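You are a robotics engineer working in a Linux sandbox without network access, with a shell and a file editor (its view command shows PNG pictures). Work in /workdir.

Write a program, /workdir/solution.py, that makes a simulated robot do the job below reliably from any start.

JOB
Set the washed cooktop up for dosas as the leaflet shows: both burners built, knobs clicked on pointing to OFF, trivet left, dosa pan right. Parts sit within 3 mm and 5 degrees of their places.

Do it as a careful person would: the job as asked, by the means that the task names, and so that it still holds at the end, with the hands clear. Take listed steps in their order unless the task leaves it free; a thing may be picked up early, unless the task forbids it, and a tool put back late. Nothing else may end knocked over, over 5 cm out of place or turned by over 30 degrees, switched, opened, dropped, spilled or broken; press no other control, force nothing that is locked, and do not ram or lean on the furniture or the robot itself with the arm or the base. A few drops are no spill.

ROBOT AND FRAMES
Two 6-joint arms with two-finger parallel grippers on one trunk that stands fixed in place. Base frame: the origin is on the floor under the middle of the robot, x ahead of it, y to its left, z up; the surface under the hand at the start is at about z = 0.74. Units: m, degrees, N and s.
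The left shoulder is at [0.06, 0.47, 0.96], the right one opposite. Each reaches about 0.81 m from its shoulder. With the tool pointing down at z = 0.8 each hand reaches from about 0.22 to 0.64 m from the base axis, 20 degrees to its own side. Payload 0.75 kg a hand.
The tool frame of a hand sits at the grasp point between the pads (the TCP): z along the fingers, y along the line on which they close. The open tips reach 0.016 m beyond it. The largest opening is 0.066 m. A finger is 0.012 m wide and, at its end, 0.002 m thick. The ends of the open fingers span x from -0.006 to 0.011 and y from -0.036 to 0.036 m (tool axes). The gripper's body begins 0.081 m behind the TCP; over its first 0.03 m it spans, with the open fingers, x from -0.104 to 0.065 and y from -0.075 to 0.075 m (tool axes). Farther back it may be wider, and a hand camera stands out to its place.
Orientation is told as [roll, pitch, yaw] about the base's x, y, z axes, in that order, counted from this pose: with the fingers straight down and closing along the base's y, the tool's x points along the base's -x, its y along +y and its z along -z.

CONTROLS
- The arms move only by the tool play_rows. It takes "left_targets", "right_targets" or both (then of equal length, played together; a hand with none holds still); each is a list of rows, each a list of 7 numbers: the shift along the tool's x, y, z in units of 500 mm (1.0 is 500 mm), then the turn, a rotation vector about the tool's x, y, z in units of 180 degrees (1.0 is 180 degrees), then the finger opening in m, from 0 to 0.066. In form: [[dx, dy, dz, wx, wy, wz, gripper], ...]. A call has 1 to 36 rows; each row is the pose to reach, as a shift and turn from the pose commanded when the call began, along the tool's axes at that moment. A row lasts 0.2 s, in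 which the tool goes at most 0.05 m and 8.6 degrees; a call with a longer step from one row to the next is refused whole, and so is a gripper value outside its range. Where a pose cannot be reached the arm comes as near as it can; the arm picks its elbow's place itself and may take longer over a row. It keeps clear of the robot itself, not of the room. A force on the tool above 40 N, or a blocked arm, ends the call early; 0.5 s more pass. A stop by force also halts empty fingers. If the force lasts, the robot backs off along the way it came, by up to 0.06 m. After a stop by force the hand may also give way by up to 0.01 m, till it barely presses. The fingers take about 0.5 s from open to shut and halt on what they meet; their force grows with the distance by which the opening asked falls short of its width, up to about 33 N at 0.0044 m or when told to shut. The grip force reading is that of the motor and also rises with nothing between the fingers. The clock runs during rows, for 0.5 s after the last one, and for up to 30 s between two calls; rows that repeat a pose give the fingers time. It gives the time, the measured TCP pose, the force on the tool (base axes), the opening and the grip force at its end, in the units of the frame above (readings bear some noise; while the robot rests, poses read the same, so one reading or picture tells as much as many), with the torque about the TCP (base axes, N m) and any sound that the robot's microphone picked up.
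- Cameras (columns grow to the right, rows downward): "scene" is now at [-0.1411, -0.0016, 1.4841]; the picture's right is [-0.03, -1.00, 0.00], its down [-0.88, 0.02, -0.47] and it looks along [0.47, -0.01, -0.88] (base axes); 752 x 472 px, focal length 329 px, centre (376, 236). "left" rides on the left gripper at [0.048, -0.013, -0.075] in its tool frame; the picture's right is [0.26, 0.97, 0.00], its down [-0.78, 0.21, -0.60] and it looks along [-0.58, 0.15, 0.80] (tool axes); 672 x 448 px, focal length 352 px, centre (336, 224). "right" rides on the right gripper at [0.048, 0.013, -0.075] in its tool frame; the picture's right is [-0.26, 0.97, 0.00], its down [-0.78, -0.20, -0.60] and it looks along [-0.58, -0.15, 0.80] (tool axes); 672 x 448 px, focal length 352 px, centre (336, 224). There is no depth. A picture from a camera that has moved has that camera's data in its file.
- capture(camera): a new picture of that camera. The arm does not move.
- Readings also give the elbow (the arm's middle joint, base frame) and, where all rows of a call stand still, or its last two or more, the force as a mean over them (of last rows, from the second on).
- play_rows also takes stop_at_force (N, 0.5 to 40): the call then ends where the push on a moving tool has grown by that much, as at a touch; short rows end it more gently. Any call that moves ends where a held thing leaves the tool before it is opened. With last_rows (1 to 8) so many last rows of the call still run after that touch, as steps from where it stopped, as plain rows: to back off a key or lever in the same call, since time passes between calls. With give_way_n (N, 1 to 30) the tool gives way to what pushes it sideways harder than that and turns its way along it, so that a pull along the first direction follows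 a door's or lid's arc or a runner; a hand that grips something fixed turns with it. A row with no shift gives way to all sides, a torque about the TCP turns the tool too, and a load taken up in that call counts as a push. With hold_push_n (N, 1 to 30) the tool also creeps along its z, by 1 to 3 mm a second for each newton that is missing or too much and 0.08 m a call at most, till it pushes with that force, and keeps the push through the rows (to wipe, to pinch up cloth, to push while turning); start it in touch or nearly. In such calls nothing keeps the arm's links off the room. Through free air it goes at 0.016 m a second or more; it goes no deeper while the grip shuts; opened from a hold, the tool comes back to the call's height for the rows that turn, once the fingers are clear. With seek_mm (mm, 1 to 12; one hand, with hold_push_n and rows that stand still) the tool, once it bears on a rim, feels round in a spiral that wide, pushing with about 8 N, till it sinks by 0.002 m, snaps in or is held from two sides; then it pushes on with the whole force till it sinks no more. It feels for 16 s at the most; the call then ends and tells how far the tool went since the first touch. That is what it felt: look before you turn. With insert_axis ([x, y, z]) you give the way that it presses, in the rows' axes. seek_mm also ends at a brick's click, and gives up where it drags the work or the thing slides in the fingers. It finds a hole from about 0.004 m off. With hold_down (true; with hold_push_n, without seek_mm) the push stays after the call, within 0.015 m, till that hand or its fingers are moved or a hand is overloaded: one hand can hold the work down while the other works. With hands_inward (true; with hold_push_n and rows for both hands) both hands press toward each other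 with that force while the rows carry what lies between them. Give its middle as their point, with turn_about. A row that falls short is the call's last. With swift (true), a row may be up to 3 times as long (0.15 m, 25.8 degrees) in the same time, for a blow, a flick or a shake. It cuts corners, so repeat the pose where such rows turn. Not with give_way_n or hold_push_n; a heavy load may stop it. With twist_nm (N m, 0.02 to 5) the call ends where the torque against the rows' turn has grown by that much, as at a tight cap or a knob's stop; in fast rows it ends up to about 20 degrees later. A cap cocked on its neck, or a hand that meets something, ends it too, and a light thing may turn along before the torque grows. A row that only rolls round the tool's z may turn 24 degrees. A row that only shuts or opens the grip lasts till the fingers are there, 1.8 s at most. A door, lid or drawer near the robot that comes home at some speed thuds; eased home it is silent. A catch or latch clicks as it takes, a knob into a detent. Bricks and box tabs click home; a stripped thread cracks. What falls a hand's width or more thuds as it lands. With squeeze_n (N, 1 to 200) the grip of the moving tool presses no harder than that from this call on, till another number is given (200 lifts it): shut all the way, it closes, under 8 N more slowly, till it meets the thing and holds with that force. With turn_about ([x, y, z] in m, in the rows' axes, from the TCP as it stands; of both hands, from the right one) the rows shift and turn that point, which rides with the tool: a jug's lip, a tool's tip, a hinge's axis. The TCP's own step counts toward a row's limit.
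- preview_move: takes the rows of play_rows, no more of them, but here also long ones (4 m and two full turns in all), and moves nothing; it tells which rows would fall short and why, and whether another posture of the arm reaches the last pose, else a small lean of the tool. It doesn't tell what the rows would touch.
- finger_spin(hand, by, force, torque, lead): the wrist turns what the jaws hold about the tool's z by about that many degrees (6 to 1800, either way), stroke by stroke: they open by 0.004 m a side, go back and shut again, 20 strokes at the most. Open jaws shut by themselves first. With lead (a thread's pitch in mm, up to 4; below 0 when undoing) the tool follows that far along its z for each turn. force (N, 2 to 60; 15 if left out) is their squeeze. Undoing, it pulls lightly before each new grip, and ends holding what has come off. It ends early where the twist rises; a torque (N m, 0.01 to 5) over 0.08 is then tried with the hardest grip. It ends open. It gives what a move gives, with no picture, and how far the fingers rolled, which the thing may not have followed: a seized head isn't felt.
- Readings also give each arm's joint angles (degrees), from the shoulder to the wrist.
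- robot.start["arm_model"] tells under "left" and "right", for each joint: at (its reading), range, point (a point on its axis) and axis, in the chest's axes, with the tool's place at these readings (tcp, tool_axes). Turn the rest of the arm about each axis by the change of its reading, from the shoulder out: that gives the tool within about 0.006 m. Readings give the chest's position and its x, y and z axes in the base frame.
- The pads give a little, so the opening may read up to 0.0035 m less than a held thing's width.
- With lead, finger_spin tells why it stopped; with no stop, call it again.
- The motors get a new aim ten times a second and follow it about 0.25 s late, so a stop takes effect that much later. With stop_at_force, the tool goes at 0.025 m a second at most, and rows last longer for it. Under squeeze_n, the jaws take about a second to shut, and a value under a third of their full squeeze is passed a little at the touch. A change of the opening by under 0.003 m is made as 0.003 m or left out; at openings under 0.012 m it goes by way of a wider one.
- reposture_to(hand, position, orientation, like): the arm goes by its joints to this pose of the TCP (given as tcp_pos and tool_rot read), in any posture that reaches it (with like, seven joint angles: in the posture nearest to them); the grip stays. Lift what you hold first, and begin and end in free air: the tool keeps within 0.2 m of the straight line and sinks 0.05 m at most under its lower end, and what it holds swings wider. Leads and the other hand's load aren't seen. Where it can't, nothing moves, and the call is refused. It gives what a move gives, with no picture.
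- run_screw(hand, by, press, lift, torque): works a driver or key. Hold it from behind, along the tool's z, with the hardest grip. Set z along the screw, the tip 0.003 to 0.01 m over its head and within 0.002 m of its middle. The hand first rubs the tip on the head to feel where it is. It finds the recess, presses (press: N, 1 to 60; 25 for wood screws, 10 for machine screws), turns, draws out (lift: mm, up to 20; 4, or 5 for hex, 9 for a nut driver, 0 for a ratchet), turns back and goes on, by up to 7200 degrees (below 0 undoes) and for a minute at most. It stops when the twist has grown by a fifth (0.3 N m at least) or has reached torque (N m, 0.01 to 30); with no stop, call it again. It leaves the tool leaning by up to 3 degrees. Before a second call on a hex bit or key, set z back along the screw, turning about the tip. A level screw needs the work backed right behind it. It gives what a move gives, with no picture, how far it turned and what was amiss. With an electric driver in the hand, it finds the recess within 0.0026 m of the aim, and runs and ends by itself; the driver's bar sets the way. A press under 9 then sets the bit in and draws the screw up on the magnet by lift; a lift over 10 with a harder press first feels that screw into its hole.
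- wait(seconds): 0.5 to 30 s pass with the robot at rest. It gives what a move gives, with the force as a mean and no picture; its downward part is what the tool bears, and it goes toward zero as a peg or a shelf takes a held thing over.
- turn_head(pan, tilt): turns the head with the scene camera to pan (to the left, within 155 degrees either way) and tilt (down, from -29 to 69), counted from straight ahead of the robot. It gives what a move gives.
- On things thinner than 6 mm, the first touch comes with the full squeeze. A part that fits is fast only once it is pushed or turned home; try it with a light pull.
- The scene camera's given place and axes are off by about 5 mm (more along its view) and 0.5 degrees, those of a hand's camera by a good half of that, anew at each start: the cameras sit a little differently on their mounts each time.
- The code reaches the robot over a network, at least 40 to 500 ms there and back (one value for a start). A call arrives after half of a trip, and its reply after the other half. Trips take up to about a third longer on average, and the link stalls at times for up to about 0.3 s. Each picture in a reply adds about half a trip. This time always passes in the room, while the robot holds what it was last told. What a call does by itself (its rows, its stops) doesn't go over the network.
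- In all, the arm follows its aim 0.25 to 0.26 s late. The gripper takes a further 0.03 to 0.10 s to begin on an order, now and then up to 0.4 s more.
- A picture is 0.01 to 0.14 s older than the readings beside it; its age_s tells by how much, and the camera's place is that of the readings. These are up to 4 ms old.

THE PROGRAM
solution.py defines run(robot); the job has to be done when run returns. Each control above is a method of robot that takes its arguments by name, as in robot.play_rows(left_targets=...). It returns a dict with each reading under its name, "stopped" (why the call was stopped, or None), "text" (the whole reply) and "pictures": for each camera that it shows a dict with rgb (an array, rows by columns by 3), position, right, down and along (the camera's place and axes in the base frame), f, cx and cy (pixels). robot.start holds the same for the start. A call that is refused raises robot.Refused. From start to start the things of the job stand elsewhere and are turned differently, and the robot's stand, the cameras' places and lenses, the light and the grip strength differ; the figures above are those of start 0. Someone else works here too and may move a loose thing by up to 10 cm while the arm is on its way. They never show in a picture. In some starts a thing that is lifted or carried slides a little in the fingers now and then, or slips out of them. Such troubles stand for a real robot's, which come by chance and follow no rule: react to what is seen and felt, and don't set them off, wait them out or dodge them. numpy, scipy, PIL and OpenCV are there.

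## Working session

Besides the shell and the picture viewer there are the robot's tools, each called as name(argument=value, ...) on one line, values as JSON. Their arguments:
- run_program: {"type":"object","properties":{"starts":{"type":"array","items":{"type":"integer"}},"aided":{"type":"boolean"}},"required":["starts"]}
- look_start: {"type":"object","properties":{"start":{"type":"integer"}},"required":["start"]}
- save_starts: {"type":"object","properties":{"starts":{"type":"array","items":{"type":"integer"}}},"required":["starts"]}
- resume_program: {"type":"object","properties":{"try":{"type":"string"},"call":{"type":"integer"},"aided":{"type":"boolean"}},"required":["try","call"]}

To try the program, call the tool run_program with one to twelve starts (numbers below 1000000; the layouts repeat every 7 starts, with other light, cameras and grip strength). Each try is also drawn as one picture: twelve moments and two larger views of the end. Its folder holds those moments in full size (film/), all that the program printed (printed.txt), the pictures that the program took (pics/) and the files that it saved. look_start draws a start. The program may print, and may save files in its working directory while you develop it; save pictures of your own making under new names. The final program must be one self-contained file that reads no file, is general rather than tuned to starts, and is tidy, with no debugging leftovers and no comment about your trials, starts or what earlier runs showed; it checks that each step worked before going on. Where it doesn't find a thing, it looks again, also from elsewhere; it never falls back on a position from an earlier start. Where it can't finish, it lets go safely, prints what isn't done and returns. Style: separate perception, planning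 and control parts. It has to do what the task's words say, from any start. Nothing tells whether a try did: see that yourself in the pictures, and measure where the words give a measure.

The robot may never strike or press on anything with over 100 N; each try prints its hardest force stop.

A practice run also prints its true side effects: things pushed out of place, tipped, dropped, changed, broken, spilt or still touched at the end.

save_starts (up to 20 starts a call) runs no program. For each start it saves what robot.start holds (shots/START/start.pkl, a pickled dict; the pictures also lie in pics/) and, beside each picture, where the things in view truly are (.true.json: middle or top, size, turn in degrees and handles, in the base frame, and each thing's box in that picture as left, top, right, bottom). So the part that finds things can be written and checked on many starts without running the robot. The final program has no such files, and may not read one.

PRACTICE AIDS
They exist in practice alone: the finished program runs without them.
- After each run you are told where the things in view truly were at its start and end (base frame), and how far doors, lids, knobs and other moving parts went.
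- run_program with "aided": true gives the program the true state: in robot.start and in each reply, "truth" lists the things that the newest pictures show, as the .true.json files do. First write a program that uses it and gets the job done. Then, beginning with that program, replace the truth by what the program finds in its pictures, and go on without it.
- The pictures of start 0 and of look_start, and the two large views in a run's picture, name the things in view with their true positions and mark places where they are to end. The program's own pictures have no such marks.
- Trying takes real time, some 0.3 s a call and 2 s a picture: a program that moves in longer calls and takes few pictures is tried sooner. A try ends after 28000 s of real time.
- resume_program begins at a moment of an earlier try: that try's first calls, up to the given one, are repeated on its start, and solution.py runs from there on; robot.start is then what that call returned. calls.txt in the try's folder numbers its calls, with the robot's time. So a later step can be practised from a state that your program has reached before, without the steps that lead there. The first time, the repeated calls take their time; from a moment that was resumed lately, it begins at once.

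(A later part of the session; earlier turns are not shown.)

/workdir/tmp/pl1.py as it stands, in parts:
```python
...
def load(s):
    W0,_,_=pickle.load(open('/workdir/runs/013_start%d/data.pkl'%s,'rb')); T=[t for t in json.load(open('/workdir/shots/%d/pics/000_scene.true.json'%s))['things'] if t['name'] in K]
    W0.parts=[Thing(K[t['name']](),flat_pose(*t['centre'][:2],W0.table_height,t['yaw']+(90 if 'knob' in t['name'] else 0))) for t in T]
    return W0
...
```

```bash
cd /workdir; cat dev/p8b_pan.py dev/p4_shapes.py
```

```text
from p8_grips import *  #dev

# ======================================================================================
# Planning 3: the pan. It takes two hands to bear it, but it lies where only the right one reaches.
# So that hand drags it to the mouth of the lane in front of the cooktop, stands it on its rim and
# pushes it up the lane, the table bearing it all the while. Then both hands lift it.
# The pan's x points to the ear that the right hand pinches.
# ======================================================================================

LANE_MOUTH = (PLATFORM[:, 0].max() + 0.155, -0.52)
LAUNCH_YAW, LANE_YAW, MEETING_Y = -73, -83, -0.16
RIM_GRIPS = grips((112, 0, 14.5), 90, 4.7, 15, (0, -15, 15, -30, 30), lean=47, depth=8)
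RIM_GRIP = grips((112, 0, 14.5), 90, 5.3, 24, (-3,), lean=56, depth=11)[0].turned(205)
WEDGE = 35


def ear_pinch(wedge):
    """The tool's pose for pinching the ear from its side. While the pan lies flat the hand has to come from
    above, with the ear wedged aslant between the fingers; it squares up as the pan is stood on its rim."""
    square = rot_y(-3.4) @ rot_z(200) @ rot_x(90)
    axes, overlap = square @ rot_x(wedge), 0.032
    gap = overlap * math.tan(wedge * DEG) + 0.004 / math.cos(wedge * DEG)
    edge = np.array([0.15, 0, 0.0205]) - 0.021 * square[:, 2]
    return pose(edge + axes @ ((0, gap / 2, overlap) - FINGERTIP), axes)


EAR_PINCH = Grip([ear_pinch(0)], ear_pinch(0), [ear_pinch(0)], 4.5 * MM, 18 * MM, 0.0)
WEDGED_PINCH = replace(EAR_PINCH, taking=[ear_pinch(WEDGE)], opening=34 * MM)


def launch_pose(world):
    return flat_pose(*LANE_MOUTH, world.table_height, LAUNCH_YAW)


def at_launch(world, where):
    miss = difference(launch_pose(world), where)
    return norm(miss[:2]) < 0.018 and abs(miss[5]) < 10 * DEG


def sliding(*corners):
    """Flat poses close together, from each of these to the next."""
    path = [corners[0]]
    for first, last in zip(corners, corners[1:]):
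        shift, swing = (last - first)[:3, 3], wrap(yaw_of(last) - yaw_of(first))
        path += [flat_pose(*(first[:3, 3] + share * shift), yaw_of(first) + share * swing)
                 for share in stepped(0, 1, 1 + int(norm(shift) / 0.03 + abs(swing) / 12))]
    return path


def reach_along(hand, relief, path, grip):
    """For how many of the pan's poses the hand can keep a grip, and at what cost."""
    cost, count = stance_cost(hand, relief, [path[0] @ grip.holding], grip.opening), 0
    while np.isfinite(cost) and count < len(path):
        tool = path[count] @ grip.holding
        if joint_margin(hand.joints_for(tool)) < 3 or room(relief, tool, grip.opening) < 0.01:
            break
        count += 1
    for count in range(count, 1, -1):
        tools = [step @ grip.holding for step in path[:count]]
        last = stance_cost(hand, relief, tools[-1:], grip.opening)
        if np.isfinite(last) and leg_through(hand, tools) is not None:
            return count, grip.cost + cost + last
    return 0, np.inf


def plan_drag(world, pan):
    """The grip on the rim and the pan's path that bring it nearest to the lane's mouth."""
    relief, hand, goal = Relief(world, [pan]), world.hands["right"], launch_pose(world)
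    x, y, z = goal[:3, 3]
    wide = [flat_pose(x + 0.08, y - 0.02, z, yaw_of(end)) for end in (pan.pose, goal)]
    aside = shifted(pan.pose, (0, -0.05, 0))
    for corners in ([], wide, [aside, *wide]) if pan.pose[0, 3] < x + 0.06 else (wide, [aside, *wide]):
        path = sliding(pan.pose, *corners, goal)
        if any(relief.above(apply(step, pan.shape.skin), 0.005).min() < -0.004 for step in path[1:]):
            continue
        options = [grip.turned(angle) for angle in range(0, 360, 15) if abs(wrap(angle, 180)) > 25 for grip in RIM_GRIPS]
        reaches = [reach_along(hand, relief, path, grip) for grip in options]
        best = min(range(len(options)), key=lambda index: reaches[index][1] - 2 * reaches[index][0]
                   - 20 * (reaches[index][0] == len(path)))
        if reaches[best][0]:
            return options[best], path[:reaches[best][0]]
    return None


def attitude(yaw, pitch, roll):
    """The pan's axes with the pinched ear raised by `pitch` and the side toward the hand by `roll`."""
    return rot_z(yaw) @ rot_y(-pitch) @ rot_x(-roll)


def standing(shape, x, y, floor, *angles):
    """The pan's pose with its lowest point at the height `floor`."""
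    axes = attitude(*angles)
    return pose((x, y, floor - (shape.skin @ axes[2]).min()), axes)


def rolled(shape, start, floor, attitudes):
    """The pan's poses as it rolls through these attitudes without sliding."""
    path = [start]
    for axes in attitudes:
        low = shape.skin[np.argmin(shape.skin @ (axes + path[-1][:3, :3])[2])]
        x, y, _ = apply(path[-1], low) - axes @ low
        path.append(pose((x, y, floor - (shape.skin @ axes[2]).min()), axes))
    return path[1:]


def stepped(first, last, count):
    return np.linspace(first, last, count + 1)[1:]


def plan_rearing(world, pan):
    """The load on the hand and its pose, for each step of standing the pan on its rim and pushing it up the lane."""
    corners = ((0, 0), (20, 20), (45, 45), (45, 88), (-10, 88))
    here, yaw = pan.pose, yaw_of(pan.pose)
    steps = [(0.0, here @ ear_pinch(WEDGE))]
    for first, last, load in zip(corners, corners[1:], (6.5, 6.0, 2.0, 0.0)):
        angles = stepped(first, last, 10)
        path = rolled(pan.shape, here, world.table_height, [attitude(yaw, *pair) for pair in angles])
        steps += [(load, step @ ear_pinch(max(WEDGE - roll, 0))) for step, (_, roll) in zip(path, angles)]
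        here = path[-1]
    lane = (PLATFORM[:, 0].max() + apply(world.cooktop.pose, (Cooktop.FRONT, 0, 0))[0]) / 2 - 0.01
    path = [standing(pan.shape, x, y, world.table_height, heading, *corners[-1])
            for x, y, heading in stepped((*here[:2, 3], yaw), (lane, MEETING_Y, LANE_YAW), 16)]
    return steps + [(-3.0, step @ EAR_PINCH.holding) for step in path]


def plan_carry(pan, goal):
    """The pan's poses from the lane to a place over its goal: up, and then across while it is levelled."""
    yaw, pitch, roll = Rotation.from_matrix(pan.pose[:3, :3]).as_euler("ZYX", degrees=True) * [1, -1, -1]
    first = np.array([*pan.pose[:2, 3], apply(pan.pose, pan.shape.skin)[:, 2].min(), yaw, pitch, roll])
    last = np.array([*goal[:2, 3], goal[2, 3] + 0.03, yaw_of(goal), 0, 0])
    lifted = np.r_[first[:2], last[2] + 0.006, (first[3:] * 4 + last[3:]) / 5]
    return [[standing(pan.shape, *step) for step in stepped(a, b, 12)] for a, b in ((first, lifted), (lifted, last))]


def nearest(poses, here):
    return int(np.argmin([norm(difference(here, other) * np.repeat([1, 0.15], 3)) for other in poses]))
from p3_kinematics import *  #dev

# ======================================================================================
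# Perception 2: the things of the job. Each has its origin in the middle of its foot.
# `hulls` are convex pieces that cover it; `period` is the turn after which it looks the same.
# ======================================================================================


def rim_points(radius, height, count=16, centre=(0, 0), arc=(0, 360)):
    angle = np.linspace(*arc, count) * DEG
    return np.c_[centre[0] + radius * np.cos(angle), centre[1] + radius * np.sin(angle), np.full(count, height)]


def drum(*rims, count=21):
    """A convex hull round (radius, height) pairs in mm."""
    return np.vstack([rim_points(radius * MM, height * MM, count) for radius, height in rims])


def hoop(*rims):
    """Convex pieces of a ring whose section has these (radius, height) corners in mm."""
    return [np.vstack([rim_points(radius * MM, height * MM, 3, arc=(angle, angle + 20)) for radius, height in rims])
            for angle in range(0, 360, 20)]


def block(xs, ys, zs):
    return np.array([(x, y, z) for x in xs for y in ys for z in zs], float)


PLATFORM = block((-0.3, 0.185), (-0.62, 0.62), (0.835,))
ARM_BASES = [rim_points(0.11, 1.0, centre=(0.06, 0.47 * side)) for side in (-1, 1)]


class Cooktop:
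    """Its origin lies on the top, halfway between the burners; x points to the back."""
    name, period, height, roughness, least_support = "cooktop", 360, 0.0, 0.0, 0.5
    ABOVE_TABLE = 0.0937
    BURNER_Y, DIAL_X, WELL_RADIUS = 0.135, -0.1657, 0.0834
    FRONT, BACK, HALF_WIDTH = -0.2047, 0.1258, 0.2698
    SOCKET_TOP, DIAL_TOP = -0.0428, 0.0019
    LABELS = ((0.037, 0.0), (0.0, 0.0459), (-0.012, -0.0449))
    hulls = [block((FRONT, BACK), (-HALF_WIDTH, HALF_WIDTH), (0,))]
    SURROUNDINGS = (block((0.18, 0.4), (-0.24, 0.24), (0.06,)), block((0.21, 0.4), (-0.24, 0.24), (0.32,)),
                    block((0.39, 0.6), (-1.2, 1.2), (0.6,)), block((0.073, 0.085), (0.27, 0.292), (-0.037,)))

    def __init__(self):
        lines = [rectangle(self.FRONT, self.BACK, -self.HALF_WIDTH, self.HALF_WIDTH, 0, 0, weight=0.25, step=3 * MM)]
        sockets = []
        for y in (-self.BURNER_Y, self.BURNER_Y):
            lines.append(circle(self.WELL_RADIUS, 0, 1, centre=(0, y), step=2 * MM))
            lines.append(circle(0.0265, self.DIAL_TOP, -1, centre=(self.DIAL_X, y), weight=0.5))
            for label_x, label_y in np.add(self.LABELS, (self.DIAL_X, y)):
                lines.append(rectangle(label_x - 0.0054, label_x + 0.0054, label_y - 0.0139, label_y + 0.0139,
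                                       0.0002, 1))
            sockets += [circle(radius, self.SOCKET_TOP, sign, centre=(0, y), weight=0.5)
                        for radius, sign in ((0.024, -1), (0.0184, 1))]
        self.top, self.sockets = Outline.join(lines), Outline.join(sockets)

    def outline(self, eye):
        points = self.sockets.points
        crossing = points + (eye - points) * -points[:, 2:] / (eye[2] - points[:, 2:])
        off_burner = np.hypot(crossing[:, 0], crossing[:, 1] - np.sign(points[:, 1]) * self.BURNER_Y)
        lines = [self.top, self.sockets[off_burner < self.WELL_RADIUS - 3 * MM]]
        for y in (-self.BURNER_Y, self.BURNER_Y):
            lines += flanks((0.0027, 0.003), (0.0027, 0.011), eye, -1, YELLOW, centre=(self.DIAL_X, y))
        return Outline.join(lines)


class Part:
    """A loose part. A search tries it at `scan_turns`; `least_support` of its outline has to show."""
    period, roughness, scan_turns, least_support = 0, 0.0, (0,), 0.45

    @cached_property
    def height(self):
        return max(hull[:, 2].max() for hull in self.hulls)

    @cached_property
    def skin(self):
        return np.unique(np.vstack(self.hulls).round(5), axis=0)

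    @cached_property
    def radius(self):
        return np.hypot(*self.skin[:, :2].T).max()


class Cup(Part):
    name = "burner cup"
    BODY = Lathe([(0, 0), (15, 0), (15, 30.2), (28.7, 45.1), (28.7, 64.7), (10.9, 64.7), (10.9, 69.8), (9.5, 72.2),
                  (0, 72.2)], rims=(1, 3, 4, 5, 6))
    BORE = circle(0.0078, 0.0722, 1)
    hulls = [drum((15, 0), (15, 30)), drum((15, 30), (29, 45), (29, 65)), drum((11, 65), (11, 72.5))]

    def outline(self, eye):
        return Outline.join([self.BODY.outline(eye, 0), self.BORE])


class Crown(Part):
    name, roughness = "burner crown", 0.6 * MM
    BODY = Lathe([(14, 0), (29, 0), (29, 8.2), (23.3, 15.8), (13.6, 15.8)], rims=range(5))
    hulls = [drum((29, 0), (29, 8.1), (23.2, 15.8))]

    def outline(self, eye):
        edges = self.BODY.outline(eye, -1, YELLOW, inner_weight=0.25)
        outer = edges[edges.channel == YELLOW]
        return Outline.join([edges, Outline.of(outer.points, outer.tangent, outer.out, 0)])


class Knob(Part):
    """Its pointer shows along x."""
    name, period, scan_turns = "knob", 360, range(0, 360, 30)
    SKIRT = Lathe([(0, 0), (21.5, 0), (20, 13.8), (8, 18.8), (0, 18.8)], rims=(1, 2))
    FIN = np.array([(20, -3.1), (20, 3.1), (0, 5.7), (-19.4, 5.2), (-19.4, -5.2), (0, -5.7)]) * MM
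    TOP = 0.0323
    POINTER = rectangle(0.0037, 0.019, -0.0016, 0.0016, TOP, -1, weight=1.5, trim=0.3 * MM)
    hulls = [drum((22.4, 0), (21, 15)), np.vstack([np.c_[FIN, np.full(6, 0.015)], np.c_[FIN, np.full(6, TOP)]])]

    def outline(self, eye):
        skirt = self.SKIRT.outline(eye, 1, inner_weight=0)
        crossing = skirt.points + (eye - skirt.points) * (0.022 - skirt.points[:, 2:]) / (eye[2] - skirt.points[:, 2:])
        behind_fin = (np.abs(crossing[:, :2]) < (0.028, 0.011)).all(1)
        fin = Outline.join(prism(self.FIN, 0.015, self.TOP, eye, 1))
        clear = ~self.SKIRT.pierced(fin.points, fin.points - eye) & (fin.points[:, 2] > 0.017)
        return Outline.join([skirt[~behind_fin & (skirt.weight > 0)], fin[clear], self.POINTER])


class Tray(Part):
    name, roughness, least_support = "drip tray", 0.8 * MM, 0.3
    HOLE, LIP_TOP = 0.048, 0.0015
    RIM, LIP = circle(0.0878, 0.0105, 0, step=1.5 * MM), circle(0.049, 0.0015, 0, step=1.5 * MM)
    hulls = hoop((46.5, 0), (46.5, 4), (89.5, 9), (86, 14))

    def outline(self, eye):
        edges = Outline.join([silhouette(self.RIM, 0.0017, 0.0017, eye, 1),
                              silhouette(self.LIP, 0.0024, 0.0024, eye, -1)])
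        return Outline.join([edges, tinted(edges, 0, 0.5)])


class Support(Part):
    name, period = "pan support", 90
    RING = circle(0.096, 0.0026, 1, step=2 * MM)
    PRONG = np.array([(44, 27.5), (66, 22.5), (84, 11.7), (89, 8), (98, 8), (98, 27.5), (96, 30.8), (45.7, 30.8)]) * MM
    PRONG_FRAMES = [pose(rotation=rot_z(angle) @ rot_x(90)) for angle in (0, 90, 180, 270)]
    hulls = hoop((90.4, 0), (90.4, 7), (102, 7), (102, 0)) + [
        apply(frame, [(r * MM, z * MM, side * MM) for r, z in ((44, 27), (44, 30.8), (98, 30.8), (98, 7), (89, 7))
                      for side in (-1, 1)]) for frame in PRONG_FRAMES]

    def outline(self, eye):
        lines = [silhouette(self.RING, 0.0056, 0.0038, eye, side) for side in (-1, 1)]
        for frame in self.PRONG_FRAMES:
            edges = Outline.join(prism(self.PRONG, -1.1 * MM, 1.1 * MM, apply(inverse(frame), eye), 1)).moved(frame)
            lines.append(edges[edges.points[:, 2] > 0.0125])
        return Outline.join(lines)


class Trivet(Part):
    """Its crossed prongs lie toward +y."""
    name, period, roughness, scan_turns, least_support = "trivet", 360, 1.0 * MM, range(0, 180, 9), 0.3
    OUTSIDE = Outline.join([chain(np.c_[side, (4.3, 4.3)] * MM, 1) for side in (
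        ((48.4, -47), (48.4, 47)), ((52, 43), (-52, 43)), ((-48.4, 47), (-48.4, -47)), ((-52, -43), (52, -43)))])
    INSIDE = Outline.join([chain(np.c_[side, (4.3, 4.3)] * MM, 1) for side in (
        ((47, -21), (47, 6)), ((14, 42.4), (-15, 42.4)), ((-48.4, 8), (-48.4, -20)), ((-27, -42.7), (26, -42.7)))])
    PRONGS = Outline.join([chain(np.c_[corners, np.full(len(corners), 7)] * MM, 1, trim=0.3 * MM) for corners in (
        ((-29.8, -31.1), (-19.7, -21.9), (-23.4, -16.2), (-38.2, -24.3)),
        ((38.4, -25.6), (22.4, -15.1), (15.5, -17.9), (28.5, -30.9)),
        ((-37.5, 10.5), (-34.2, 15.7), (-21, 22.3), (-17.9, 32.5)),
        ((16.9, 32.9), (19.7, 25.2), (18.2, 20.1), (20.8, 15.1), (26.1, 18.8), (34.4, 14), (38.9, 8.2)))])
    hulls = [block(xs, ys, (0, 9)) * MM for side in (-1, 1) for xs, ys in (
        ((39 * side, 57.5 * side), (-52, 0, 52)), ((-57.5, 0, 57.5), (34 * side, 52 * side)),
        ((17 * side, 40 * side), (15, 35)), ((17 * side, 40 * side), (-15, -35)))]

    def outline(self, eye):
        edges = Outline.join([silhouette(self.OUTSIDE, 0.0085, 0.0043, eye, 1),
                              silhouette(self.INSIDE, 0.0085, 0.0043, eye, -1), self.PRONGS])
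        return Outline.join([edges, tinted(edges, 1)])


class Pan(Part):
    """Its ears lie along x."""
    name, period = "dosa pan", 180
    HALF_EAR = np.array([(121.3, -32, 19.7), (134.2, -26.5, 20.5), (149.3, -20.8, 21.4), (161.3, -14.9, 22.1),
                         (169.2, -9.9, 22.7), (173.6, -3.8, 23)]) * MM
    EAR = np.vstack([HALF_EAR, HALF_EAR[::-1] * [1, -1, 1]])
    RIM = Outline.join([circle(0.1237, 0.0206, 1, step=2 * MM, arc=(18 + half, 162 + half)) for half in (0, 180)])
    EARS = Outline.join([chain(ear, 1, trim=0) for ear in (EAR, EAR * [-1, -1, 1])])
    hulls = [drum((100, 0), (125.5, 20.5), (123.5, 24), count=73)] + [
        np.vstack([ear + 3 * MM * UP, ear - 1.5 * MM * UP]) for ear in (EAR, EAR * [-1, 1, 1])]

    def outline(self, eye):
        return Outline.join([silhouette(self.RIM, 0.1 * MM, 0.8 * MM, eye, 1),
                             silhouette(self.EARS, 0.8 * MM, 1.5 * MM, eye, 1)])
```

```bash
cd /workdir; cat tmp/calls.py; cat dev/p3_kinematics.py; python3 - <<'E'
import pickle,numpy as np
np.set_printoptions(suppress=True,precision=2,linewidth=200)
L=pickle.load(open('runs/061_start5/log.pkl','rb'))
for i,(n,k,r) in enumerate(L):
    c=446+i
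    if (456<=c<=490 or 508<=c<=543) and 'left_joint angles' in r and n!='capture':
        print(c,n[:6],len(k.get('left_targets',[])),np.array(r['left_joint angles']),np.array(r['left_tcp_pos'])*1000,r['left_contact_force'],r['left_wrist_torque'])
E
```

```text
import pickle,sys,glob,numpy as np
np.set_printoptions(suppress=True,linewidth=220,precision=1)
L=pickle.load(open(glob.glob('/workdir/runs/'+sys.argv[1]+'*')[0]+'/log.pkl','rb'))
base=int(sys.argv[4]) if len(sys.argv)>4 else 0
for n in range(int(sys.argv[2]),int(sys.argv[3])+1):
    name,k,r=L[n-1-base]
    if 'left_tcp_pos' not in r or name=='capture': continue
    print(n,name,len(k.get('left_targets',k.get('right_targets',[]))),*[f"{h[0].upper()} {np.array(r[h+'_tcp_pos'])*1000} F{r[h+'_contact_force']} q{np.delete(r[h+'_joint angles'],2)}" for h in ('left','right')],(r['stopped'] or '')[:20])
from p2_gripper import *  #dev

# ======================================================================================
# The arms' kinematics. Joints, in degrees: waist, shoulder, elbow, forearm roll, wrist, tool roll.
# ======================================================================================

UPPER_ARM, ELBOW_BEND = math.hypot(0.3, 0.06), math.degrees(math.atan2(0.06, 0.3))
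FOREARM, HAND = 0.3, 0.1997
JOINT_RANGE = np.array([(-170, 170), (-100, 68), (22, 172), (-155, 155), (12, 122), (-168, 168)], float)
TOOL_IN_WRIST = np.array([[0.0, 0.0, 1.0], [0.0, 1.0, 0.0], [-1.0, 0.0, 0.0]])


class Linkage:
    """One arm's ideal chain from the shoulder to the TCP."""

    def __init__(self, side, shoulder):
        self.side, self.shoulder = side, np.asarray(shoulder, float)

    def tool(self, joints):
        waist, shoulder, elbow, roll, wrist, spin = joints
        heading = rot_z(-self.side * waist)
        forearm = heading @ rot_y(shoulder + elbow - 90)
        hand = forearm @ rot_x(-self.side * roll) @ rot_y(wrist) @ rot_x(-self.side * spin)
        upper = heading @ rot_y(shoulder + ELBOW_BEND)
        position = self.shoulder + UPPER_ARM * upper[:, 2] + FOREARM * forearm[:, 0] + HAND * hand[:, 0]
        return pose(position, hand @ TOOL_IN_WRIST)

    def joints(self, tool):
        """The joints for a tool pose; beyond its reach the arm is stretched out toward it."""
        x, y, z = tool[:3, 3] - HAND * tool[:3, 2] - self.shoulder
        reach = min(max(math.sqrt(x * x + y * y + z * z), 0.02), UPPER_ARM + FOREARM - 1e-6)
        heading, rise = math.atan2(y, x) / DEG, math.atan2(z, math.hypot(x, y)) / DEG
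        lift = math.acos((UPPER_ARM ** 2 + reach ** 2 - FOREARM ** 2) / (2 * UPPER_ARM * reach)) / DEG
        pitch = math.acos((FOREARM ** 2 + reach ** 2 - UPPER_ARM ** 2) / (2 * FOREARM * reach)) / DEG - rise
        shoulder = 90 - rise - lift - ELBOW_BEND
        hand = (rot_z(heading) @ rot_y(pitch)).T @ tool[:3, :3] @ TOOL_IN_WRIST.T
        roll, spin = math.atan2(hand[1, 0], -hand[2, 0]) / DEG, math.atan2(hand[0, 1], hand[0, 2]) / DEG
        wrist = math.acos(max(-1.0, min(1.0, hand[0, 0]))) / DEG
        return np.array([-self.side * heading, shoulder, pitch + 90 - shoulder,
                         -self.side * roll, wrist, -self.side * spin])

    def jacobian(self, joints):
        """The TCP's shift for each degree of each joint."""
        here = self.tool(joints)[:3, 3]
        return np.array([(self.tool(joints + 0.01 * step)[:3, 3] - here) / 0.01 for step in np.eye(6)]).T


def joint_margin(joints):
    """Degrees between the joints and the nearest end of their working ranges."""
    return float(min((joints - JOINT_RANGE[:, 0]).min(), (JOINT_RANGE[:, 1] - joints).min()))


def gravity_sag(joints):
    """How far the arm's own weight turns each soft joint from its aim."""
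    pitch = (joints[1] + joints[2] - 90) * DEG
    upper, fore, hand = math.sin((joints[1] + ELBOW_BEND) * DEG), math.cos(pitch), math.cos(pitch + joints[4] * DEG)
    return np.array([0, 0.96 * upper + 0.59 * fore + 0.15 * hand, 0.57 * fore + 0.12 * hand, 0, 0.07, 0])


def joint_friction(joints):
    """How far each joint trails its aim through friction."""
    return np.array([0.24, 0.25 + 0.44 * abs(gravity_sag(joints)[1]), 0.47, 0.17, 0.13, 0.32])
456 play_r 5 [ 52.3  36.6   0.   75.8  60.7  62.1 -87.3] [279.1 -64.9 935.2] [-2.1, 3.2, -10.3] [0.08, 0.24, -0.33]
457 play_r 30 [ 58.1  22.8   0.   67.9  42.4  63.7 -68.8] [ 251.7  -67.8 1076.1] [-2.0, 3.3, -10.5] [-0.06, 0.65, -0.08]
459 play_r 36 [ 56.9  38.5   0.   58.8   3.3  41.9 -72.1] [414.4 -88.7 968. ] [-7.8, 12.8, -8.8] [0.31, 1.12, -0.08]
460 play_r 20 [ 56.2  56.2   0.   42.2 -26.1  36.  -59.6] [ 505.  -103.   905.4] [11.5, -15.0, -8.1] [0.12, 1.07, 0.17]
463 play_r 14 [ 57.6  58.4   0.   42.5 -33.3  36.3 -53. ] [ 500.5 -104.2  882.1] [-4.3, 9.4, -8.7] [-0.12, 0.84, -0.08]
466 play_r 7 [ 57.8  58.4   0.   42.7 -34.1  36.2 -52.1] [ 500.1 -104.4  881.9] [8.6, -14.3, -8.5] [0.27, 0.95, 0.28]
469 play_r 9 [ 57.8  58.5   0.   43.  -35.4  35.8 -50.7] [ 500.6 -104.2  880.3] [-5.4, 11.7, -7.8] [0.0, 0.82, 0.15]
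472 play_r 9 [ 57.9  58.6   0.   43.4 -37.3  35.2 -48.4] [ 501.9 -104.4  879.7] [-2.2, 6.7, -8.2] [-0.01, 0.79, -0.2]
475 play_r 9 [ 58.2  58.7   0.   43.3 -38.8  35.5 -46.6] [ 501.5 -104.5  880.4] [-6.8, 9.9, -6.4] [0.39, 0.67, 0.33]
478 play_r 9 [ 58.7  58.7   0.   43.3 -39.8  35.9 -45.5] [ 498.3 -106.6  881.5] [5.2, -8.2, -10.7] [0.09, 0.61, -0.02]
481 play_r 10 [ 58.4  58.7   0.   43.5 -39.3  35.2 -46. ] [ 500.3 -105.8  879.5] [4.4, -9.2, -8.1] [0.19, 0.62, 0.28]
484 play_r 8 [ 58.6  58.8   0.   43.2 -40.1  36.  -45.1] [ 499.8 -105.5  880.4] [-7.9, 15.3, -7.5] [0.15, 0.72, -0.04]
487 play_r 9 [ 58.7  59.    0.   43.2 -41.1  36.  -43.7] [ 500.  -105.4  879.7] [0.3, 2.7, -7.9] [0.16, 0.72, -0.06]
490 play_r 5 [ 58.7  59.    0.   43.3 -41.2  35.9 -43.5] [ 500.1 -105.3  879.6] [6.8, -11.8, -3.6] [0.62, 0.7, 0.41]
508 play_r 9 [ 57.9  49.6   0.   60.  -46.6  24.5 -35.4] [483.9 -92.5 893.8] [-0.2, 1.9, -1.1] [0.11, 0.01, 0.02]
509 play_r 10 [ 57.   55.6   0.   51.1 -40.7  25.5 -41.5] [ 500.3 -105.6  879.6] [-3.7, 3.8, -1.5] [-0.08, 0.0, 0.02]
510 play_r 4 [ 57.   55.6   0.   51.1 -40.7  25.6 -41.6] [ 500.2 -105.6  879.7] [2.3, -2.2, 0.4] [0.32, 0.7, -0.41]
513 play_r 5 [ 57.1  55.6   0.   51.1 -40.9  25.5 -41.5] [ 500.1 -105.7  879.7] [5.5, -8.4, -3.6] [0.6, 0.76, 0.05]
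514 play_r 5 [ 57.1  55.6   0.   51.2 -41.4  25.4 -41.3] [ 500.  -105.8  879.7] [2.6, -6.4, -8.0] [0.58, 0.67, 0.15]
515 play_r 10 [ 57.1  55.5   0.   51.4 -41.6  25.3 -41.1] [ 499.9 -105.5  879.3] [6.1, -9.5, -12.1] [0.17, 0.58, -0.16]
518 play_r 10 [ 56.9  55.4   0.   50.9 -37.4  26.  -45.3] [ 498.4 -105.4  879.6] [11.4, -18.4, -11.1] [0.53, 0.64, 0.2]
521 play_r 10 [ 56.7  55.3   0.   50.6 -35.2  26.5 -47.5] [ 498.3 -104.6  879.9] [12.5, -20.0, -12.7] [0.47, 0.65, 0.17]
524 play_r 10 [ 56.6  55.2   0.   50.5 -33.5  26.9 -49.2] [ 498.  -103.9  880.3] [-3.6, 6.9, 0.0] [0.3, 0.51, -0.02]
525 repost 0 [ 56.6  55.2   0.   50.5 -33.3  26.9 -49.5] [ 497.8 -104.1  880.5] [7.4, -14.3, -11.7] [0.65, 0.68, 0.18]
526 repost 0 [ 56.6  55.2   0.   50.5 -33.1  26.9 -49.5] [ 497.8 -104.1  880.6] [6.4, -12.8, -13.5] [0.48, 0.6, 0.11]
527 play_r 9 [ 56.7  55.1   0.   50.8 -34.   26.7 -49.3] [ 497.5 -104.1  880.4] [12.9, -21.1, -14.5] [0.58, 0.53, 0.19]
530 play_r 10 [ 56.5  55.    0.   50.3 -31.7  27.  -51.4] [ 497.7 -104.8  882.7] [12.9, -18.9, -14.1] [0.59, 0.64, 0.24]
533 play_r 9 [ 56.5  55.    0.   50.1 -30.6  27.4 -52.3] [ 497.2 -104.6  883.4] [11.6, -19.2, -15.8] [0.46, 0.51, 0.25]
536 play_r 9 [ 56.5  54.9   0.   50.3 -31.5  27.1 -51.2] [ 497.  -104.7  883. ] [-0.1, 2.1, -12.2] [0.33, 0.62, 0.08]
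539 play_r 5 [ 56.6  54.9   0.   50.3 -31.2  27.4 -51.2] [ 496.1 -104.5  882.6] [1.2, -1.3, -6.8] [0.31, 0.46, 0.07]
540 play_r 5 [ 56.6  54.9   0.   50.3 -30.8  27.8 -51.7] [ 495.7 -103.4  880.8] [-1.2, 4.0, -2.6] [0.39, 0.1, 0.09]
542 play_r 3 [ 56.6  55.    0.   50.2 -30.5  28.2 -51.9] [ 495.4 -103.   880.3] [-4.4, 8.1, -0.8] [-0.08, -0.07, -0.06]
543 play_r 11 [ 57.6  45.3   0.   63.4 -36.1  25.8 -44.9] [470.9 -82.9 907.4] [-5.0, 7.6, -0.3] [-0.09, -0.05, -0.03]
```

```bash
cd /workdir; cat dev/p7_paths.py; cat dev/ed.py; sed -n 1,20p dev/p0_geometry.py
```

```text
from p6_search import *  #dev

# ======================================================================================
# Planning 1: what stands in the way, and paths that keep clear of it.
# ======================================================================================

OPEN = 0.066
FINGERTIP = np.array([0.0042, 0.0, 0.016])
EASE = 0.012 * UP


def lattice(xs, ys, zs, step=0.015):
    axes = [np.linspace(low, high, int(np.ceil((high - low) / step)) + 1) for low, high in (xs, ys, zs)]
    return block(*axes)


def shell(xs, ys, zs):
    points = lattice(xs, ys, zs)
    return points[np.isclose(points[:, :, None], np.array([xs, ys, zs])).any((1, 2))]


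BODY = np.vstack([shell((-0.104, 0.065), (-0.075, 0.075), (-0.115, -0.081)),
                  shell((0.03, 0.07), (-0.035, 0.035), (-0.1, -0.066)),
                  lattice((-0.11, 0.07), (-0.06, 0.06), (-0.15, -0.15), 0.03),
                  lattice((-0.05, 0.05), (-0.05, 0.05), (-0.24, -0.24), 0.05)])


def finger_points(gap, shares=(0, 0.1, 0.2, 0.35, 0.5, 0.75, 1, 1.25)):
    """Points along the edges of both fingers, in the tool frame."""
    tip = np.array([(-0.6, 0, 16), (9, 0, 16), (9, 2.5, 16), (-0.6, 2.5, 16)])
    root = np.array([(-21, 5, -40), (21, 5, -40), (21, 27, -40), (-21, 27, -40)])
    points = np.vstack([tip + share * (root - tip) for share in shares])
    return np.vstack([Fingers(gap).points(points, side) for side in (-1, 1)])


class Relief:
    """The height of the table and of all that stands on it, as a map."""
    CELL, CORNER, SIZE = 0.0025, np.array([-0.3, -1.0]), (600, 800)

    def __init__(self, world, without=()):
        cooktop = world.cooktop.pose
        self.heights = np.full(self.SIZE, world.table_height, np.float32)
        self.paint(apply(cooktop, Cooktop.hulls[0]))
        for y in (-Cooktop.BURNER_Y, Cooktop.BURNER_Y):
            self.paint(apply(cooktop, rim_points(Cooktop.WELL_RADIUS, Cooktop.SOCKET_TOP, 40, (0, y))), sunk=True)
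            self.paint(apply(cooktop, rim_points(0.004, 0.017, 8, (Cooktop.DIAL_X, y))))
        for hull in Cooktop.SURROUNDINGS:
            self.paint(apply(cooktop, hull))
        for hull in (PLATFORM, *ARM_BASES):
            self.paint(hull)
        for part in world.parts:
            if part.pose is not None and part.holder is None and part not in without:
                for hull in part.shape.hulls:
                    self.paint(apply(part.pose, hull))
        self._widened = {}

    def cells(self, points):
        return np.rint((points[..., :2] - self.CORNER) / self.CELL).astype(np.int32)

    def paint(self, hull, sunk=False):
        cells = self.cells(hull).clip(0, np.subtract(self.SIZE, 1))
        low, high = cells.min(0), cells.max(0) + 1
        patch, top = self.heights[low[0]:high[0], low[1]:high[1]], hull[:, 2].max()
        mask = np.zeros(patch.shape, np.uint8)
        cv2.fillConvexPoly(mask, cv2.convexHull(np.int32((cells - low)[:, ::-1])), 1)
        patch[(mask > 0) & (sunk | (patch < top))] = top

    def above(self, points, berth):
        """The points' heights over the highest thing within `berth` of each."""
        radius = round(berth / self.CELL)
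        if radius not in self._widened:
            self._widened[radius] = widened(self.heights, radius)
        cells = self.cells(points).clip(0, np.subtract(self.SIZE, 1))
        return points[..., 2] - self._widened[radius][cells[..., 0], cells[..., 1]]


def leg_through(hand, tools):
    """The joints through tool poses that lie close together, or None if they leave the arm's range."""
    leg = [hand.joints_for(tool) for tool in tools]
    margins = [joint_margin(joints) for joints in leg]
    if not min(margins) > min(margins[0] - 2, -4) or np.abs(np.diff(leg, axis=0)).max() > 60:
        return None
    return np.array(leg)


def improved(joints, miss, free):
    """The joints after a step of the free ones that makes `miss(joints)` least."""
    steps = np.eye(6)[free]
    slopes = np.array([miss(joints + 0.01 * step) - miss(joints) for step in steps]).T / 0.01
    return joints - np.linalg.lstsq(slopes, miss(joints), rcond=None)[0] @ steps


def with_elbow_at_rest(hand, leg):
    """A leg that takes the fingertips the same way; the hand turns a little instead of the elbow."""
    def miss(joints):
        here = hand.tool(joints)
        return np.r_[apply(here, FINGERTIP) - apply(wanted, FINGERTIP), 0.02 * difference(wanted, here)[3:]]

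    steps = [leg[0]]
    for wanted in map(hand.tool, leg[1:]):
        steps.append(reduce(lambda joints, _: improved(joints, miss, [0, 1, 3, 4, 5]), range(3), steps[-1]))
    return np.array(steps)


def straight(hand, first, last):
    shift, rotation = last[:3, 3] - first[:3, 3], turn_vector(first[:3, :3].T @ last[:3, :3])
    shares = np.linspace(0, 1, 2 + int(norm(shift) / 0.02 + norm(rotation) / 0.15))
    return leg_through(hand, [pose(first[:3, 3] + s * shift, first[:3, :3] @ turn(s * rotation)) for s in shares])


def sweep(hand, first, last, steady=False):
    """The joints from one pose to another at an even height; if `steady`, with no more tilting than is needed."""
    ends = [hand.joints_for(first), hand.joints_for(last)]
    if joint_margin(ends[1]) < -4:
        return None
    leg = []
    for share in np.linspace(0, 1, 3 + int(np.abs(ends[1] - ends[0]).max() / 5)):
        joints = ends[0] + share * (ends[1] - ends[0])
        tool = hand.tool(joints)
        if steady:
            wrist, level = apply(tool, (0, 0, -HAND)), unit(first[2, :3] + share * (last[2, :3] - first[2, :3]))
            axes = turn(np.cross(tool[:3, :3] @ level, UP)) @ tool[:3, :3]
            tool = pose(wrist + HAND * axes[:, 2], axes)
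        tool[2, 3] = first[2, 3] + share * (last[2, 3] - first[2, 3])
        evened = hand.joints_for(tool)
        leg.append(evened if joint_margin(evened) > -4 and np.abs(evened - joints).max() < 40 else joints)
    return np.array(leg)


def raised(hand, tool, height):
    """The pose lifted to a height, and drawn toward the shoulder where that is out of reach."""
    lifted = shifted(tool, UP * max(height - tool[2, 3], 0))
    inward = unit(hand.linkage.shoulder - apply(lifted, (0, 0, -HAND))) * [1, 1, 0]
    for back in np.arange(0, 0.1, 0.01):
        if joint_margin(hand.joints_for(shifted(lifted, back * inward))) > 0:
            return shifted(lifted, back * inward)
    return lifted


def route(hand, relief, first, last, carried=None, clearance=0.02):
    """Legs that lead up, across as low as is clear, and down again; None if there are none."""
    points = np.vstack([BODY, finger_points(OPEN)])
    if carried is not None:
        points = np.vstack([points, apply(carried.pose, carried.shape.skin)])
    height = min(first[2, 3], last[2, 3])
    while height < 1.25:
        start, end = raised(hand, first, height), raised(hand, last, height)
        legs = [straight(hand, first, start), sweep(hand, start, end, carried is not None), straight(hand, end, last)]
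        if any(leg is None for leg in legs):
            return None
        between = np.vstack([legs[1], (legs[1][1:] + legs[1][:-1]) / 2])
        room = min(relief.above(apply(hand.tool(joints), points), 0.015).min() for joints in between)
        if room >= clearance:
            return legs
        height += np.clip(clearance - room, 0.01, 0.03)
    return None


def way_out(relief, shape, part_pose):
    """The least shift that eases a part off the table and out from under and beside whatever stands higher."""
    points = apply(part_pose, shape.skin) + EASE
    for distance in np.arange(0, 0.041, 0.005) if part_pose[2, 3] < relief.heights.min() + 0.02 else ():
        shifts = [distance * rot_z(heading)[:, 0] for heading in range(0, 360, 20)]
        clear = [shift for shift in shifts if relief.above(points + shift, 0.0075).min() > 0]
        if clear:
            return clear[np.argmax(np.array(clear) @ np.mean(clear, axis=0))] + EASE
    return EASE


def tool_facing(heading, tilt, spin):
    """Tool axes with the fingers leaning by `tilt` toward `heading`, then rolled by `spin`."""
    return rot_z(heading) @ rot_y(-tilt) @ rot_z(spin) @ FINGERS_DOWN


def heading_to(hand, point):
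    x, y = point[:2] - hand.linkage.shoulder[:2]
    return math.atan2(y, x) / DEG


def viewpoints(hand, relief, target, distance, elevation=80, heading=None):
    """Tool poses, best first, from which the camera sees a point clear of the fingers."""
    sight = hand.mount[:3, :3] @ unit(np.array([0, -0.12, 1]))
    points, found = np.vstack([BODY, finger_points(OPEN)]), []
    for tilt in range(-30, 61, 10):
        for spin in range(-165, 166, 15):
            axes = tool_facing(heading_to(hand, target), tilt, spin)
            way = axes @ sight
            tool = pose(target - distance * way - axes @ hand.mount[:3, 3], axes)
            margin = joint_margin(hand.joints_for(tool))
            if margin > 3 and relief.above(apply(tool, points), 0.02).min() > 0.03:
                cost = abs(math.asin(-way[2]) / DEG - elevation) + 0.04 * abs(spin) + max(12 - margin, 0)
                if heading is not None:
                    cost += 0.3 * abs(wrap(math.atan2(way[1], way[0]) / DEG - heading))
                found.append((cost, tool))
    return [tool for _, tool in sorted(found, key=lambda entry: entry[0])]
def sub(f,a,b,n=1):
    f='/workdir/dev/'+f; s=open(f).read(); assert s.count(a)>=1,(f,a); open(f,'w').write(s.replace(a,b) if n==0 else s.replace(a,b,n))
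def cut(f,a,b,new=''):
    f='/workdir/dev/'+f; s=open(f).read(); i=s.index(a); j=s.index(b,i) if b else len(s); open(f,'w').write(s[:i]+new+s[j:])
import copy
import math
from dataclasses import dataclass, replace
from functools import cached_property, reduce
from itertools import groupby, product

import cv2
import numpy as np
from scipy.linalg import block_diag
from scipy.spatial.transform import Rotation
from devlog import log, log_fit, log_call, log_save, log_truth, log_misfit, U6, checkpoint  #dev

# ======================================================================================
# Geometry: poses are 4 x 4 matrices, lengths are in m, named angles in degrees.
# ======================================================================================

MM = 0.001
DEG = np.pi / 180
UP = np.array([0.0, 0.0, 1.0])
FINGERS_DOWN = np.diag([-1.0, 1.0, -1.0])
```

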